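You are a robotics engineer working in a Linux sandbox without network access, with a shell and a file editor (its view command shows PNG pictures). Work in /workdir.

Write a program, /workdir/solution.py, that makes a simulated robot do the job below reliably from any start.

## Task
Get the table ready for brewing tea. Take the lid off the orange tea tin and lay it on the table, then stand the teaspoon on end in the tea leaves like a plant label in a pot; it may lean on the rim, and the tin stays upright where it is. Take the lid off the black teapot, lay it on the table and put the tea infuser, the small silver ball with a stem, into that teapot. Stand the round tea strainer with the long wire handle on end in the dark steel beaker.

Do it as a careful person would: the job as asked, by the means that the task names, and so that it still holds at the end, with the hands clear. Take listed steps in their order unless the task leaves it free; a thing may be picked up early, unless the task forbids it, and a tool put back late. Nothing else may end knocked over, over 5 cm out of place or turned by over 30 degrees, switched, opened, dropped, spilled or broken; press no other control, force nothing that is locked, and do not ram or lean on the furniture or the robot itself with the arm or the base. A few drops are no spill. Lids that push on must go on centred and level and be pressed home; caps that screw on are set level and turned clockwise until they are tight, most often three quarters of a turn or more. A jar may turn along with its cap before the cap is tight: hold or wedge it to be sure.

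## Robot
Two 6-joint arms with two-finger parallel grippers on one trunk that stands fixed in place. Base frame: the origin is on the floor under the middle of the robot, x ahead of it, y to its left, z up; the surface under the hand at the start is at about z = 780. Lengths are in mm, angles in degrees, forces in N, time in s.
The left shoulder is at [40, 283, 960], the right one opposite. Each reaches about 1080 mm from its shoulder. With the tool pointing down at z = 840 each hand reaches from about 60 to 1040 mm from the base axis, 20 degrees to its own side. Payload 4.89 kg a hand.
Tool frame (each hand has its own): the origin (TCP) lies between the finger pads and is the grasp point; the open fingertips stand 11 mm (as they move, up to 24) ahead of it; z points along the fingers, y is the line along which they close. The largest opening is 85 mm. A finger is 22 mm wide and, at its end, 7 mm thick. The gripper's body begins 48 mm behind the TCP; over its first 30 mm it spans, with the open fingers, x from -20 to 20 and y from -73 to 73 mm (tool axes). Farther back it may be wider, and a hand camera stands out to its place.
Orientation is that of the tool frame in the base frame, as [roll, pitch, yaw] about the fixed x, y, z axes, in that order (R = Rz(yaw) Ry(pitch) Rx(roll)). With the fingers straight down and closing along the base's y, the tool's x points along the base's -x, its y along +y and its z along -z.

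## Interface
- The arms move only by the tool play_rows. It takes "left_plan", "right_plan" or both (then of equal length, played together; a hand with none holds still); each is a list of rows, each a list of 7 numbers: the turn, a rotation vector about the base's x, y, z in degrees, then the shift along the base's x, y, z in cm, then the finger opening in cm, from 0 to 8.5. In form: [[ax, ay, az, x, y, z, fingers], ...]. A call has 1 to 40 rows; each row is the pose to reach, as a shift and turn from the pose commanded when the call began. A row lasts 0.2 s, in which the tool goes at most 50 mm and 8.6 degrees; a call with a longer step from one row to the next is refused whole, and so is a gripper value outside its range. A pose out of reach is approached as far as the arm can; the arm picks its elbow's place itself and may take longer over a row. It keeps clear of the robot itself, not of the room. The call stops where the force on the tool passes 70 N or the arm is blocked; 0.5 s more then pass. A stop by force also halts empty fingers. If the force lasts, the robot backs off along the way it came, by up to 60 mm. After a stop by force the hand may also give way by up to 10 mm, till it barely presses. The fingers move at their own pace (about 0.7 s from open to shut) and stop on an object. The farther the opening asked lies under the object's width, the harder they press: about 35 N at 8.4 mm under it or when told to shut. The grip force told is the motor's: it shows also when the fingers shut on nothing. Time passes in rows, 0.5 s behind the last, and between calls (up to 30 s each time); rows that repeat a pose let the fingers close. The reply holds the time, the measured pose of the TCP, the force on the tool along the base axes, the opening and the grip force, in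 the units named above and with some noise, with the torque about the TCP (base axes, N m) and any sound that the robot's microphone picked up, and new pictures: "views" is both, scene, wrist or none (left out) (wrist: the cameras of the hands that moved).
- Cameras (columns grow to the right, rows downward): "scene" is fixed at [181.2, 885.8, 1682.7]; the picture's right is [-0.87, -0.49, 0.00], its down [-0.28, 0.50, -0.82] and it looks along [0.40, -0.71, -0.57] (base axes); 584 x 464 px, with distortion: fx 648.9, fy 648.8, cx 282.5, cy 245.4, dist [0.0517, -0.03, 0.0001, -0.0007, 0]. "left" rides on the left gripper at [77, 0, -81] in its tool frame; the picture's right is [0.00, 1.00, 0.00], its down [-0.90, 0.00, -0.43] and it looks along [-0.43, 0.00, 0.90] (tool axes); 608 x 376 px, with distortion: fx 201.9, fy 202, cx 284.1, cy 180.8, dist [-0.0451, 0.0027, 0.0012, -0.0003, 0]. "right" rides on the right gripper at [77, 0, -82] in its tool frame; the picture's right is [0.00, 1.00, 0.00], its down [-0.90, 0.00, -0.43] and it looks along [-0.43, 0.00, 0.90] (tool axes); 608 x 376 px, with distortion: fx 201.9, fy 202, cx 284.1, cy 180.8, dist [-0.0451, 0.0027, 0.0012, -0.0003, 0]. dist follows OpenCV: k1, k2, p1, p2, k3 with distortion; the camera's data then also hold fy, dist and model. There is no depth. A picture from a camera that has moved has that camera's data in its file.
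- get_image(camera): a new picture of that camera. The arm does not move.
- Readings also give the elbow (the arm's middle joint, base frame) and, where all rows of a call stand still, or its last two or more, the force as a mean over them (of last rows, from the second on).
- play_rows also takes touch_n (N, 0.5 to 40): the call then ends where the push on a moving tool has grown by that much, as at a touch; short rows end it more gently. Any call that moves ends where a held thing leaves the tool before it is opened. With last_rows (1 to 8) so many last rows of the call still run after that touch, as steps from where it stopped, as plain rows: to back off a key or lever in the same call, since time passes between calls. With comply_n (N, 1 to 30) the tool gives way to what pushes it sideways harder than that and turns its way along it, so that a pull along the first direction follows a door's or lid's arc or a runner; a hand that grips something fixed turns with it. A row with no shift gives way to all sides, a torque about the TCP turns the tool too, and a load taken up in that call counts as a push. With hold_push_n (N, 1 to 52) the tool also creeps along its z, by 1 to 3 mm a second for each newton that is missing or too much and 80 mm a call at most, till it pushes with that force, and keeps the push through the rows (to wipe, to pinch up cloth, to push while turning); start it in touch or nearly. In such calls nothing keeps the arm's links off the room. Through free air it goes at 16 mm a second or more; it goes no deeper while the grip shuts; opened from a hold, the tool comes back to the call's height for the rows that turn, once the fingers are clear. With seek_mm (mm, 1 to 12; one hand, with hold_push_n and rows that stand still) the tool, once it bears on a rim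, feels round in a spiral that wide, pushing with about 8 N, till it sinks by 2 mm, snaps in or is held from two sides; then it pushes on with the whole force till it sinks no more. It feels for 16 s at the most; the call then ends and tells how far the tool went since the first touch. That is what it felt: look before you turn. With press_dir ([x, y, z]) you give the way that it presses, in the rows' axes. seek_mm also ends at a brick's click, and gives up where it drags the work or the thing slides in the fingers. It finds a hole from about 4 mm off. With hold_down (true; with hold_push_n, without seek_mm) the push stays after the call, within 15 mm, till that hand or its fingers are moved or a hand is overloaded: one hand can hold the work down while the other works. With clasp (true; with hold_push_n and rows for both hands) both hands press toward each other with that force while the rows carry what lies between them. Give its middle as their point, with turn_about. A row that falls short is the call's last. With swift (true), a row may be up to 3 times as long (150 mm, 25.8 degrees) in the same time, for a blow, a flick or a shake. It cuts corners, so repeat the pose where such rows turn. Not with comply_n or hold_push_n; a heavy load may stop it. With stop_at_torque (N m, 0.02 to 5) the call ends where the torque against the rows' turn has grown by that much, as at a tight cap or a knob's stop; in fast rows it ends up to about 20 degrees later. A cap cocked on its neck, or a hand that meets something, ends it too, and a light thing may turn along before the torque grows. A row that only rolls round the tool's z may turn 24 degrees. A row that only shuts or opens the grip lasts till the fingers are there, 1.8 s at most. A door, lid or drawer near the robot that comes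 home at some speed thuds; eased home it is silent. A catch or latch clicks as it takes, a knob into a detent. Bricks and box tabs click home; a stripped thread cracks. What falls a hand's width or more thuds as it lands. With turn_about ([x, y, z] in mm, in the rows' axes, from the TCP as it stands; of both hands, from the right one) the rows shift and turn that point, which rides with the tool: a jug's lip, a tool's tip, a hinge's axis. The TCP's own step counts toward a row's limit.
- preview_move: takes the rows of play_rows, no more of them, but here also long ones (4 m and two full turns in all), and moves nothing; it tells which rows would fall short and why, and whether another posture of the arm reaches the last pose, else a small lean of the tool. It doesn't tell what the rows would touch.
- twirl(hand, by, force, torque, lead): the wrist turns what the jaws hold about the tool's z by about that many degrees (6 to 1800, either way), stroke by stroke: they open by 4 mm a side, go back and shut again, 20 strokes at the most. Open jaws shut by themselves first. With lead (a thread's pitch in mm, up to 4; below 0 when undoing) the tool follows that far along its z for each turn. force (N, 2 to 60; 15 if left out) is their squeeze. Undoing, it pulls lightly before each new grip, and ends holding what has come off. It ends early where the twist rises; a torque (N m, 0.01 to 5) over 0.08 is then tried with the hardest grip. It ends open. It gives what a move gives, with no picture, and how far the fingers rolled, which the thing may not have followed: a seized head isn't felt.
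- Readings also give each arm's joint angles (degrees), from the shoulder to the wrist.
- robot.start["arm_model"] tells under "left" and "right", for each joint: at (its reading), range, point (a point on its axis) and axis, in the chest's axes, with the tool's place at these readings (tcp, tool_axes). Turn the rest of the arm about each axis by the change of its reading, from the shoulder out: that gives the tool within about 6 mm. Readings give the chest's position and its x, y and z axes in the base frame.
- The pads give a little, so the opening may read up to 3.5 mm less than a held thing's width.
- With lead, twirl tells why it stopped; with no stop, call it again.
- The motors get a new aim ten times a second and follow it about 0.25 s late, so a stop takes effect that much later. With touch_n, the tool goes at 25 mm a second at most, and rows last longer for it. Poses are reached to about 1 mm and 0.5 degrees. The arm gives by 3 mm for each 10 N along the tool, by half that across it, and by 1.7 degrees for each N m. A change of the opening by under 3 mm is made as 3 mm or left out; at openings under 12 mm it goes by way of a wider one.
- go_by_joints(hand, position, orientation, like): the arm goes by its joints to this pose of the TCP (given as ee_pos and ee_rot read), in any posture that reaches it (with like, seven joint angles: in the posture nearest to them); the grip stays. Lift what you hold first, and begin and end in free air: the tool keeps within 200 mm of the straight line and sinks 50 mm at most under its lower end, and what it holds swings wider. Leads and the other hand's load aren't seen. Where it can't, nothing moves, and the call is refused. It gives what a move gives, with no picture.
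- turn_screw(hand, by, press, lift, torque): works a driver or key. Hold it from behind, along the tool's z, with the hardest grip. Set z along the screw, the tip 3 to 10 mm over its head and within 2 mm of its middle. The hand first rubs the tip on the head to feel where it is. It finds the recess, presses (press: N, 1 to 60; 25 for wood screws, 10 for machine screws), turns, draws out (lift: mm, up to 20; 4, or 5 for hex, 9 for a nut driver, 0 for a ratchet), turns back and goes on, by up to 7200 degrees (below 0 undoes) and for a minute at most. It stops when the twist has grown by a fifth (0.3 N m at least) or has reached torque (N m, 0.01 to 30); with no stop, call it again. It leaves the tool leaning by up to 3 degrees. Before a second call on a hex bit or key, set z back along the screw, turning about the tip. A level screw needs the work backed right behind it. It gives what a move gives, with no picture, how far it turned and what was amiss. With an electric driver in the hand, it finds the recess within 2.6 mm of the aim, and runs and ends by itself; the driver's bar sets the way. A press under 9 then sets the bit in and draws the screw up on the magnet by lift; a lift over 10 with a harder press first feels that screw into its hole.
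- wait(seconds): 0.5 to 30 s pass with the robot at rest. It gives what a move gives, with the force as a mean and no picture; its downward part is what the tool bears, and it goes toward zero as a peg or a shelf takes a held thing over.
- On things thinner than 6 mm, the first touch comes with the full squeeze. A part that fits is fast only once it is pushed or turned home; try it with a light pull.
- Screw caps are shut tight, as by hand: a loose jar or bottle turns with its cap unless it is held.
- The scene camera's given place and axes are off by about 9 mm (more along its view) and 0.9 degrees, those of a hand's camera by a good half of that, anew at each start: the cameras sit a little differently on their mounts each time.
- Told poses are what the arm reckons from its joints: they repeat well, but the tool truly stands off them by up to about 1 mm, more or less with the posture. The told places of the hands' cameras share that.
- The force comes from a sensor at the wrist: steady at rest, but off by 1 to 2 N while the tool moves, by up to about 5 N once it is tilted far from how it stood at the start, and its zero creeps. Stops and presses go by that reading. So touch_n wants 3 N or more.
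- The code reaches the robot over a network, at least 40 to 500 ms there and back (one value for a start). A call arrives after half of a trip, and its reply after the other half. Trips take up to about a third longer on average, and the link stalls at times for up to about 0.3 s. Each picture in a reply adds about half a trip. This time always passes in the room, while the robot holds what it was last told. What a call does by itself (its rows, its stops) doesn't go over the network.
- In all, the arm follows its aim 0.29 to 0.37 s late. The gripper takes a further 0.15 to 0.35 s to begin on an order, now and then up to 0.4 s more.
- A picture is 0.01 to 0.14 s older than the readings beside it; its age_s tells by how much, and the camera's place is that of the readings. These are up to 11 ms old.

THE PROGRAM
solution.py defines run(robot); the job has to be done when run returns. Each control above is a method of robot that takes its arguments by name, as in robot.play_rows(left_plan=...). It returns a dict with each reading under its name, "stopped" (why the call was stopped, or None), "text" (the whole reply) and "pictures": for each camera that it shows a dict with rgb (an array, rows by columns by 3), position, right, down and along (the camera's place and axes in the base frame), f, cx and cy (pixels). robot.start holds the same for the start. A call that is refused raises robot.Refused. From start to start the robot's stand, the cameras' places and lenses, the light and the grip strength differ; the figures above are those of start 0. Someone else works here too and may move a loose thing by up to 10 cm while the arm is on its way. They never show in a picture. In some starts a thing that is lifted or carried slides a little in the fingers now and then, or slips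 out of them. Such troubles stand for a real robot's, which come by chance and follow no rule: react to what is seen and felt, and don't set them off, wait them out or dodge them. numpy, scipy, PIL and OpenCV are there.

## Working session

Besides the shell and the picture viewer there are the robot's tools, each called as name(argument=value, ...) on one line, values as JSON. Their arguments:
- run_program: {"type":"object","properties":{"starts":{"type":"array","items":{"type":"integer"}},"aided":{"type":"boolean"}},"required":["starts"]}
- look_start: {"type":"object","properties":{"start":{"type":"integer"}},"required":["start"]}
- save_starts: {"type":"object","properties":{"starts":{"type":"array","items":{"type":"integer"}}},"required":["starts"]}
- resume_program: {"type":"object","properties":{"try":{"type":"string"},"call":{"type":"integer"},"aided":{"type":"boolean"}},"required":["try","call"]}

Start 0 reads:
time_s: 0.0
left_ee_pos: [517.1, 216.6, 1181.4]
left_ee_rot: [180.0, 0.0, -180.0]
left_ft_force: [0.0, 0.0, 0.0]
left_torque: [0.0, 0.0, 0.0]
left_width: 85.2
left_grip_force: 0.0
left_joint angles: [8.4, -1.1, 0.0, 85.4, 84.3, 90.0, 8.4]
left_elbow: [51.2, 414.0, 1384.9]
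right_ee_pos: [459.9, -115.2, 1191.3]
right_ee_rot: [-180.0, 0.1, 180.0]
right_ft_force: [0.0, 0.0, 0.0]
right_torque: [0.0, 0.0, 0.0]
right_width: 85.2
right_grip_force: 0.1
right_joint angles: [21.9, -0.6, 0.0, 83.6, 83.0, 90.0, 21.9]
right_elbow: [52.9, -415.1, 1384.8]
chest position: [-0.1, 0.1, 959.9]
chest axes: [[1.0, 0.0, 0.0], [0.0, 1.0, 0.0], [0.0, 0.0, 1.0]]
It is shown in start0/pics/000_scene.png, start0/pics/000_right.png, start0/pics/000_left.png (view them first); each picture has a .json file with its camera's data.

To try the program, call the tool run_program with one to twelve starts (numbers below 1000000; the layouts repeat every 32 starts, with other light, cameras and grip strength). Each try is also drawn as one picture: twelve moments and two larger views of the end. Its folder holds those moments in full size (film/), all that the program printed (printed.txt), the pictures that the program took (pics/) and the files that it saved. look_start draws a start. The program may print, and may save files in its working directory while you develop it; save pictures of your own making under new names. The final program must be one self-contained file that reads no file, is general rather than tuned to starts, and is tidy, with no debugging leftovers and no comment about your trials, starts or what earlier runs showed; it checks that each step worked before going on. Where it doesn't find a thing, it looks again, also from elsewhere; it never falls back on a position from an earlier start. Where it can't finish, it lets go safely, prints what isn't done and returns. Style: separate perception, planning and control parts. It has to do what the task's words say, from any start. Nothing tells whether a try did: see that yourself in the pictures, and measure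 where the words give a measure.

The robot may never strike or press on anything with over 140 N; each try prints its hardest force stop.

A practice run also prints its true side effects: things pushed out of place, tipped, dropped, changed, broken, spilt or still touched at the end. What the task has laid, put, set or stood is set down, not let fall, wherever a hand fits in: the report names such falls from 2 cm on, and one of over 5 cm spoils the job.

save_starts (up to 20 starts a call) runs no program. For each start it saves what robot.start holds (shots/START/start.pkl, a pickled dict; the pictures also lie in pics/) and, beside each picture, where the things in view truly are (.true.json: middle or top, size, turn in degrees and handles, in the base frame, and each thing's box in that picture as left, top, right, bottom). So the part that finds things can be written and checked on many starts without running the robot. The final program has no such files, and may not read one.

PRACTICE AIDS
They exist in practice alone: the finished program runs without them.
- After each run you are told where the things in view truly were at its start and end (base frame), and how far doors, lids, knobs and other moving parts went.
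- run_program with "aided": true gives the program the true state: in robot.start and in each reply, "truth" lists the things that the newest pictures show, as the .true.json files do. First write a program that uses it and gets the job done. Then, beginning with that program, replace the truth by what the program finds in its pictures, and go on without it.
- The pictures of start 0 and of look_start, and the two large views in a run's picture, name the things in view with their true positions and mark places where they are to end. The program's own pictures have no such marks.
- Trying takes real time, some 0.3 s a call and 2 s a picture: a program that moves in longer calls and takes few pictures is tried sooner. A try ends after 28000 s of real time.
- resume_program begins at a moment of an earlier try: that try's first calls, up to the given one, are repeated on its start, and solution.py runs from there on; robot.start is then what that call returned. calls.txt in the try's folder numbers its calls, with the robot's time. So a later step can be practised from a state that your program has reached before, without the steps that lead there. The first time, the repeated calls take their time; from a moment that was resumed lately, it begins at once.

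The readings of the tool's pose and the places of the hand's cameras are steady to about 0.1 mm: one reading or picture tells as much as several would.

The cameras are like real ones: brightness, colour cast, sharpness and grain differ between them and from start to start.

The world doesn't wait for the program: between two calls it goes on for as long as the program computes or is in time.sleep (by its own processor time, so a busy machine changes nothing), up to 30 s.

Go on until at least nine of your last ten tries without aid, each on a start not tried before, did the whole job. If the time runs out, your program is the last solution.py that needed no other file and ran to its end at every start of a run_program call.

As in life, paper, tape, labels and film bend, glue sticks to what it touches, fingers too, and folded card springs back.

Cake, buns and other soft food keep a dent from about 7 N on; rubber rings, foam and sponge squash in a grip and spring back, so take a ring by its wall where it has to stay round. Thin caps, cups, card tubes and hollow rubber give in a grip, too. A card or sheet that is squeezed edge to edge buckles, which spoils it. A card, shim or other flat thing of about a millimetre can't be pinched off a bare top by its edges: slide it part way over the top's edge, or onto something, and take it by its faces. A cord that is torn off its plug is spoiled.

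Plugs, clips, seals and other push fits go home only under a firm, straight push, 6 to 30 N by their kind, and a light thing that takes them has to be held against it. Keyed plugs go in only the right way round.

```bash
cd /workdir; ls -laR . | head -50; cat start0/pics/*.json; nproc; free -g; python3 -c "import cv2, scipy, numpy; print(cv2.__version__, scipy.__version__, numpy.__version__)"; pip list 2>/dev/null
```

```text
.:
total 16
drwxr-xr-x  4 agent agent 4096 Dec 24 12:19 .
drwxr-xr-x 22 root  root  4096 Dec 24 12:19 ..
drwxr-xr-x  2 agent agent 4096 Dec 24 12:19 pics
drwxr-xr-x  3 agent agent 4096 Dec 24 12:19 start0

./pics:
total 8
drwxr-xr-x 2 agent agent 4096 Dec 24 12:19 .
drwxr-xr-x 4 agent agent 4096 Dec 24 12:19 ..

./start0:
total 12
drwxr-xr-x 3 agent agent 4096 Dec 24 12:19 .
drwxr-xr-x 4 agent agent 4096 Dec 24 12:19 ..
drwxr-xr-x 2 agent agent 4096 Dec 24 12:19 pics

./start0/pics:
total 976
drwxr-xr-x 2 agent agent   4096 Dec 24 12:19 .
drwxr-xr-x 3 agent agent   4096 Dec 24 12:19 ..
-rw-r--r-- 1 agent agent    270 Jan  1  1970 000_left.json
-rw-r--r-- 1 agent agent 322441 Jan  1  1970 000_left.png
-rw-r--r-- 1 agent agent    273 Jan  1  1970 000_right.json
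-rw-r--r-- 1 agent agent 307678 Jan  1  1970 000_right.png
-rw-r--r-- 1 agent agent    271 Jan  1  1970 000_scene.json
-rw-r--r-- 1 agent agent 340634 Jan  1  1970 000_scene.png
{"position": [439.6, 216.0, 1262.6], "right": [0.0004, 1.0, -0.0011], "down": [0.9024, 0.0, 0.4309], "along": [0.4309, -0.0011, -0.9024], "f": 201.9, "cx": 284.1, "cy": 180.8, "fy": 202.0, "dist": [-0.0451, 0.0027, 0.0012, -0.0003, 0], "model": "radial", "age_s": 0.072}{"position": [382.9, -116.0, 1272.5], "right": [0.0003, 1.0, -0.0008], "down": [0.9014, 0.0001, 0.4329], "along": [0.4329, -0.0008, -0.9014], "f": 201.9, "cx": 284.1, "cy": 180.8, "fy": 202.0, "dist": [-0.0451, 0.0027, 0.0012, -0.0003, 0], "model": "radial", "age_s": 0.09}{"position": [181.2, 885.8, 1682.7], "right": [-0.87, -0.493, 0.0], "down": [-0.2816, 0.4969, -0.8208], "along": [0.4047, -0.7142, -0.5712], "f": 648.9, "cx": 282.5, "cy": 245.4, "fy": 648.8, "dist": [0.0517, -0.03, 0.0001, -0.0007, 0], "model": "radial", "age_s": 0.091}2
               total        used        free      shared  buff/cache   available
Mem:               3           0           3           0           0           3
Swap:              0           0           0
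4.12.0 1.16.1 2.3.5
```

View /workdir/start0/pics/000_scene.png

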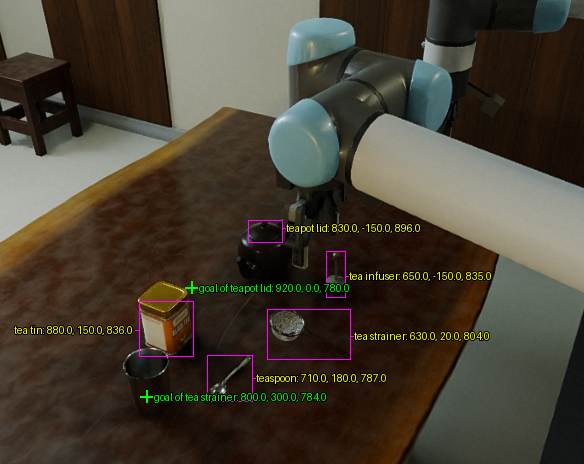

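View /workdir/start0/pics/000_left.png

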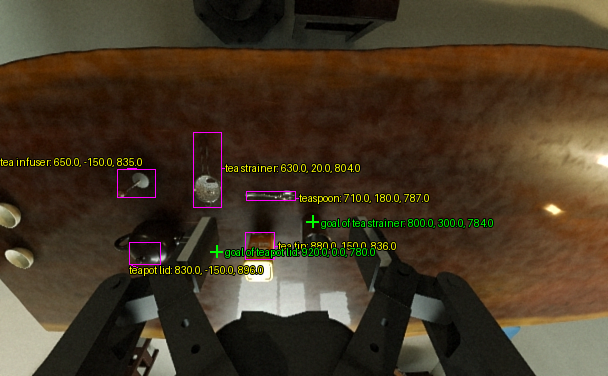

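View /workdir/start0/pics/000_right.png

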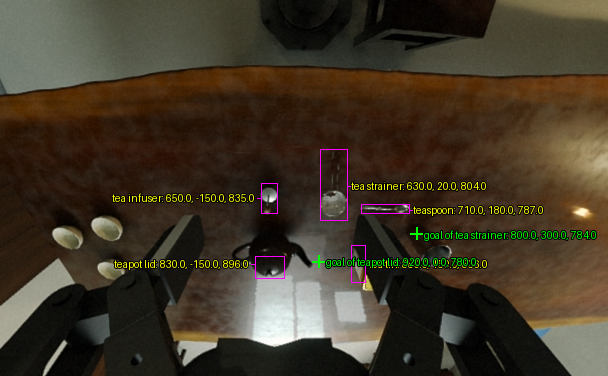

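save_starts(starts=[0,1,2,3,4,5,6,7,8,9,10,11,12,13,14,15])

```text
shots/0: start.pkl, pics/000_scene.true.json, pics/000_right.true.json, pics/000_left.true.json
shots/1: start.pkl, pics/000_scene.true.json, pics/000_right.true.json, pics/000_left.true.json
shots/2: start.pkl, pics/000_scene.true.json, pics/000_right.true.json, pics/000_left.true.json
shots/3: start.pkl, pics/000_scene.true.json, pics/000_right.true.json, pics/000_left.true.json
shots/4: start.pkl, pics/000_scene.true.json, pics/000_right.true.json, pics/000_left.true.json
shots/5: start.pkl, pics/000_scene.true.json, pics/000_right.true.json, pics/000_left.true.json
shots/6: start.pkl, pics/000_scene.true.json, pics/000_right.true.json, pics/000_left.true.json
shots/7: start.pkl, pics/000_scene.true.json, pics/000_right.true.json, pics/000_left.true.json
shots/8: start.pkl, pics/000_scene.true.json, pics/000_right.true.json, pics/000_left.true.json
shots/9: start.pkl, pics/000_scene.true.json, pics/000_right.true.json, pics/000_left.true.json
shots/10: start.pkl, pics/000_scene.true.json, pics/000_right.true.json, pics/000_left.true.json
shots/11: start.pkl, pics/000_scene.true.json, pics/000_right.true.json, pics/000_left.true.json
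shots/12: start.pkl, pics/000_scene.true.json, pics/000_right.true.json, pics/000_left.true.json
shots/13: start.pkl, pics/000_scene.true.json, pics/000_right.true.json, pics/000_left.true.json
shots/14: start.pkl, pics/000_scene.true.json, pics/000_right.true.json, pics/000_left.true.json
shots/15: start.pkl, pics/000_scene.true.json, pics/000_right.true.json, pics/000_left.true.json
```

look_start(start=1)

```text
time_s: 0.0
left_ee_pos: [561.9, 231.4, 1134.6]
left_ee_rot: [-180.0, -0.1, -180.0]
left_ft_force: [0.0, 0.0, 0.0]
left_torque: [0.0, 0.0, 0.0]
left_width: 85.2
left_grip_force: 0.1
left_joint angles: [6.1, 3.7, 0.0, 87.4, 91.0, 90.0, 6.1]
left_elbow: [87.1, 410.0, 1384.1]
right_ee_pos: [525.7, -194.5, 1139.2]
right_ee_rot: [180.0, 0.0, -180.0]
right_ft_force: [0.0, 0.0, 0.0]
right_torque: [0.0, 0.0, 0.0]
right_width: 85.2
right_grip_force: 0.0
right_joint angles: [10.8, 1.1, 0.0, 89.5, 90.5, 90.0, 10.9]
right_elbow: [65.9, -412.2, 1384.9]
chest position: [-0.0, 0.0, 960.1]
chest axes: [[1.0, -0.0002, 0.0], [0.0002, 1.0, 0.0], [0.0, 0.0, 1.0]]
pictures: runs/002_start1/pics/000_scene.png, runs/002_start1/pics/000_right.png, runs/002_start1/pics/000_left.png
```

save_starts(starts=[16,17,18,19,20,21,22,23,24,25,26,27,28,29,30,31])

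```text
shots/16: start.pkl, pics/000_scene.true.json, pics/000_right.true.json, pics/000_left.true.json
shots/17: start.pkl, pics/000_scene.true.json, pics/000_right.true.json, pics/000_left.true.json
shots/18: start.pkl, pics/000_scene.true.json, pics/000_right.true.json, pics/000_left.true.json
shots/19: start.pkl, pics/000_scene.true.json, pics/000_right.true.json, pics/000_left.true.json
shots/20: start.pkl, pics/000_scene.true.json, pics/000_right.true.json, pics/000_left.true.json
shots/21: start.pkl, pics/000_scene.true.json, pics/000_right.true.json, pics/000_left.true.json
shots/22: start.pkl, pics/000_scene.true.json, pics/000_right.true.json, pics/000_left.true.json
shots/23: start.pkl, pics/000_scene.true.json, pics/000_right.true.json, pics/000_left.true.json
shots/24: start.pkl, pics/000_scene.true.json, pics/000_right.true.json, pics/000_left.true.json
shots/25: start.pkl, pics/000_scene.true.json, pics/000_right.true.json, pics/000_left.true.json
shots/26: start.pkl, pics/000_scene.true.json, pics/000_right.true.json, pics/000_left.true.json
shots/27: start.pkl, pics/000_scene.true.json, pics/000_right.true.json, pics/000_left.true.json
shots/28: start.pkl, pics/000_scene.true.json, pics/000_right.true.json, pics/000_left.true.json
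shots/29: start.pkl, pics/000_scene.true.json, pics/000_right.true.json, pics/000_left.true.json
shots/30: start.pkl, pics/000_scene.true.json, pics/000_right.true.json, pics/000_left.true.json
shots/31: start.pkl, pics/000_scene.true.json, pics/000_right.true.json, pics/000_left.true.json
```

```bash
cd /workdir; ls -R shots/0; cat shots/0/pics/*.true.json; python3 -c "
import pickle
d=pickle.load(open('shots/0/start.pkl','rb'))
for k,v in d.items():
    if k=='pictures':
        for c,p in v.items(): print(c,{a:(b if a!='rgb' else b.shape) for a,b in p.items()})
    else: print(k,v)
"
```

```text
shots/0:
pics
start.pkl

shots/0/pics:
000_left.json
000_left.png
000_left.true.json
000_right.json
000_right.png
000_right.true.json
000_scene.json
000_scene.png
000_scene.true.json
{"time_s": 0.0, "things": [{"name": "tea strainer", "centre": [630.0, 20.0, 804.0], "size": [184.0, 65.0, 47.0], "yaw": 0.0, "tilt": 0, "foot_top_z": [780.0, 827.0], "handles": [[590.0, 20.0, 794.0]], "box": [193, 132, 221, 207]}, {"name": "beaker", "top": [800.0, 300.0, 784.0], "size": [42.0, 42.0], "yaw": -90.0}, {"name": "tea tin", "centre": [880.0, 150.0, 836.0], "size": [74.0, 74.0, 113.0], "yaw": -90.0, "tilt": 0, "foot_top_z": [780.0, 893.0], "box": [245, 232, 274, 259]}, {"name": "teaspoon", "centre": [710.0, 180.0, 787.0], "size": [140.0, 29.0, 14.0], "yaw": 90.0, "tilt": 0, "foot_top_z": [780.0, 794.0], "handles": [[710.0, 161.0, 787.0]], "box": [246, 191, 295, 200]}, {"name": "teapot lid", "centre": [830.0, -150.0, 896.0], "size": [77.0, 77.0, 36.0], "yaw": -90.0, "tilt": 0, "foot_top_z": [878.0, 914.0], "handles": [[830.0, -150.0, 910.0]], "box": [129, 242, 160, 264]}, {"name": "slab table guest end", "top": [920.0, 0.0, 780.0], "size": [1700.0, 920.0], "yaw": -90.0}, {"name": "tea infuser",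 "centre": [650.0, -150.0, 835.0], "size": [42.0, 42.0, 110.0], "yaw": -90.0, "tilt": 0, "foot_top_z": [780.0, 890.0], "box": [117, 169, 155, 197]}]}{"time_s": 0.0, "things": [{"name": "tea strainer", "centre": [630.0, 20.0, 804.0], "size": [184.0, 65.0, 47.0], "yaw": 0.0, "tilt": 0, "foot_top_z": [780.0, 827.0], "handles": [[590.0, 20.0, 794.0]], "box": [320, 149, 347, 220]}, {"name": "beaker", "top": [800.0, 300.0, 784.0], "size": [42.0, 42.0], "yaw": -90.0}, {"name": "tea tin", "centre": [880.0, 150.0, 836.0], "size": [74.0, 74.0, 113.0], "yaw": -90.0, "tilt": 0, "foot_top_z": [780.0, 893.0], "box": [351, 245, 365, 282]}, {"name": "teaspoon", "centre": [710.0, 180.0, 787.0], "size": [140.0, 29.0, 14.0], "yaw": 90.0, "tilt": 0, "foot_top_z": [780.0, 794.0], "handles": [[710.0, 161.0, 787.0]], "box": [361, 204, 409, 213]}, {"name": "teapot lid", "centre": [830.0, -150.0, 896.0], "size": [77.0, 77.0, 36.0], "yaw": -90.0, "tilt": 0, "foot_top_z": [878.0, 914.0], "handles": [[830.0, -150.0, 910.0]], "box": [255, 256, 284, 278]}, {"name": "slab table guest end", "top": [920.0, 0.0, 780.0], "size": [1700.0, 920.0], "yaw": -90.0}, {"name": "tea infuser", "centre": [650.0, -150.0, 835.0], "size": [42.0, 42.0, 110.0], "yaw": -90.0, "tilt": 0, "foot_top_z": [780.0, 890.0], "box": [261, 183, 277, 213]}]}{"time_s": 0.0, "things": [{"name": "tea strainer", "centre": [630.0, 20.0, 804.0], "size": [184.0, 65.0, 47.0], "yaw": 0.0, "tilt": 0, "foot_top_z": [780.0, 827.0], "handles": [[590.0, 20.0, 794.0]], "box": [267, 309, 350, 359]}, {"name": "beaker", "top": [800.0, 300.0, 784.0], "size": [42.0, 42.0], "yaw": -90.0}, {"name": "tea tin", "centre": [880.0, 150.0, 836.0], "size": [74.0, 74.0, 113.0], "yaw": -90.0, "tilt": 0, "foot_top_z": [780.0, 893.0], "box": [139, 301, 193, 356]}, {"name":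 "teaspoon", "centre": [710.0, 180.0, 787.0], "size": [140.0, 29.0, 14.0], "yaw": 90.0, "tilt": 0, "foot_top_z": [780.0, 794.0], "handles": [[710.0, 161.0, 787.0]], "box": [207, 355, 252, 401]}, {"name": "teapot lid", "centre": [830.0, -150.0, 896.0], "size": [77.0, 77.0, 36.0], "yaw": -90.0, "tilt": 0, "foot_top_z": [878.0, 914.0], "handles": [[830.0, -150.0, 910.0]], "box": [248, 220, 282, 242]}, {"name": "slab table guest end", "top": [920.0, 0.0, 780.0], "size": [1700.0, 920.0], "yaw": -90.0}, {"name": "tea infuser", "centre": [650.0, -150.0, 835.0], "size": [42.0, 42.0, 110.0], "yaw": -90.0, "tilt": 0, "foot_top_z": [780.0, 890.0], "box": [326, 251, 345, 297]}]}stopped None
text time_s: 0.0
left_ee_pos: [517.1, 216.6, 1181.4]
left_ee_rot: [180.0, 0.0, -180.0]
left_ft_force: [0.0, 0.0, 0.0]
left_torque: [0.0, 0.0, 0.0]
left_width: 85.2
left_grip_force: 0.0
left_joint angles: [8.4, -1.1, 0.0, 85.4, 84.3, 90.0, 8.4]
left_elbow: [51.2, 414.0, 1384.9]
right_ee_pos: [459.9, -115.2, 1191.3]
right_ee_rot: [-180.0, 0.1, 180.0]
right_ft_force: [0.0, 0.0, 0.0]
right_torque: [0.0, 0.0, 0.0]
right_width: 85.2
right_grip_force: 0.1
right_joint angles: [21.9, -0.6, 0.0, 83.6, 83.0, 90.0, 21.9]
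right_elbow: [52.9, -415.1, 1384.8]
chest position: [-0.1, 0.1, 959.9]
chest axes: [[1.0, 0.0, 0.0], [0.0, 1.0, 0.0], [0.0, 0.0, 1.0]]
time_s 0.0
left_ee_pos [517.1, 216.6, 1181.4]
left_ee_rot [180.0, 0.0, -180.0]
left_ft_force [0.0, 0.0, 0.0]
left_torque [0.0, 0.0, 0.0]
left_width 85.2
left_grip_force 0.0
left_joint angles [8.4, -1.1, 0.0, 85.4, 84.3, 90.0, 8.4]
left_elbow [51.2, 414.0, 1384.9]
right_ee_pos [459.9, -115.2, 1191.3]
right_ee_rot [-180.0, 0.1, 180.0]
right_ft_force [0.0, 0.0, 0.0]
right_torque [0.0, 0.0, 0.0]
right_width 85.2
right_grip_force 0.1
right_joint angles [21.9, -0.6, 0.0, 83.6, 83.0, 90.0, 21.9]
right_elbow [52.9, -415.1, 1384.8]
chest position [-0.1, 0.1, 959.9]
chest axes [[1.0, 0.0, 0.0], [0.0, 1.0, 0.0], [0.0, 0.0, 1.0]]
scene {'position': array([ 181.2,  885.8, 1682.7]), 'right': array([-0.87 , -0.493,  0.   ]), 'down': array([-0.2816,  0.4969, -0.8208]), 'along': array([ 0.4047, -0.7142, -0.5712]), 'f': 648.9, 'cx': 282.5, 'cy': 245.4, 'fy': 648.8, 'dist': array([ 0.0517, -0.03  ,  0.0001, -0.0007,  0.    ]), 'model': 'radial', 'age_s': 0.091, 'rgb': (464, 584, 3)}
right {'position': array([ 382.9, -116. , 1272.5]), 'right': array([ 3.e-04,  1.e+00, -8.e-04]), 'down': array([9.014e-01, 1.000e-04, 4.329e-01]), 'along': array([ 4.329e-01, -8.000e-04, -9.014e-01]), 'f': 201.9, 'cx': 284.1, 'cy': 180.8, 'fy': 202.0, 'dist': array([-0.0451,  0.0027,  0.0012, -0.0003,  0.    ]), 'model': 'radial', 'age_s': 0.09, 'rgb': (376, 608, 3)}
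left {'position': array([ 439.6,  216. , 1262.6]), 'right': array([ 4.0e-04,  1.0e+00, -1.1e-03]), 'down': array([0.9024, 0.    , 0.4309]), 'along': array([ 0.4309, -0.0011, -0.9024]), 'f': 201.9, 'cx': 284.1, 'cy': 180.8, 'fy': 202.0, 'dist': array([-0.0451,  0.0027,  0.0012, -0.0003,  0.    ]), 'model': 'radial', 'age_s': 0.072, 'rgb': (376, 608, 3)}
arm_model {'left': {'at': [8.44, -1.08, 0.0, 85.42, 84.29, 89.98, 8.43], 'range': [[-170.0, 170.0], [-95.0, 112.0], [0.0, 0.0], [2.0, 164.0], [-66.0, 273.0], [-170.0, 170.0], [-175.0, 175.0]], 'point': [[60.0, 420.0, 0.0], [39.7, 283.5, 0.0], [39.7, 283.5, 0.0], [51.0, 414.3, 424.9], [436.9, 357.0, 463.6], [418.2, 231.4, 463.6], [517.1, 216.7, 363.6]], 'axis': [[0.0, 0.0, -1.0], [0.1468, 0.9892, 0.0], [0.0, 0.0, 0.0], [0.1468, 0.9892, 0.0], [-0.1468, -0.9892, 0.0], [0.9892, -0.1468, -0.0007], [0.0008, 0.0003, 1.0]], 'slides': [False, False, False, False, False, False, False], 'tcp': [517.0, 216.6, 221.5], 'tool_axes': [[-1.0, 0.0001, 0.0008], [0.0001, 1.0, -0.0003], [-0.0008, -0.0003, -1.0]]}, 'right': {'at': [21.86, -0.64, 0.0, 83.56, 83.0, 90.03, 21.86], 'range': [[-170.0, 170.0], [-95.0, 112.0], [0.0, 0.0], [2.0, 164.0], [-66.0, 273.0], [-170.0, 170.0], [-175.0, 175.0]], 'point': [[60.0, -420.0, 0.0], [8.6, -291.9, 0.0], [8.6, -291.9, 0.0], [53.0, -415.3, 425.0], [414.0, -270.4, 473.2], [366.8, -152.5, 473.2], [459.7, -115.3, 373.4]], 'axis': [[0.0, 0.0, 1.0], [-0.3724, 0.9281, 0.0], [0.0, 0.0, 0.0], [-0.3724, 0.9281, 0.0], [0.3724, -0.9281, 0.0], [-0.9281, -0.3724, -0.0013], [0.0014, 0.0, -1.0]], 'slides': [False, False, False, False, False, False, False], 'tcp': [459.9, -115.3, 231.3], 'tool_axes': [[-1.0, 0.0001, -0.0014], [0.0001, 1.0, 0.0], [0.0014, 0.0, -1.0]]}}
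```

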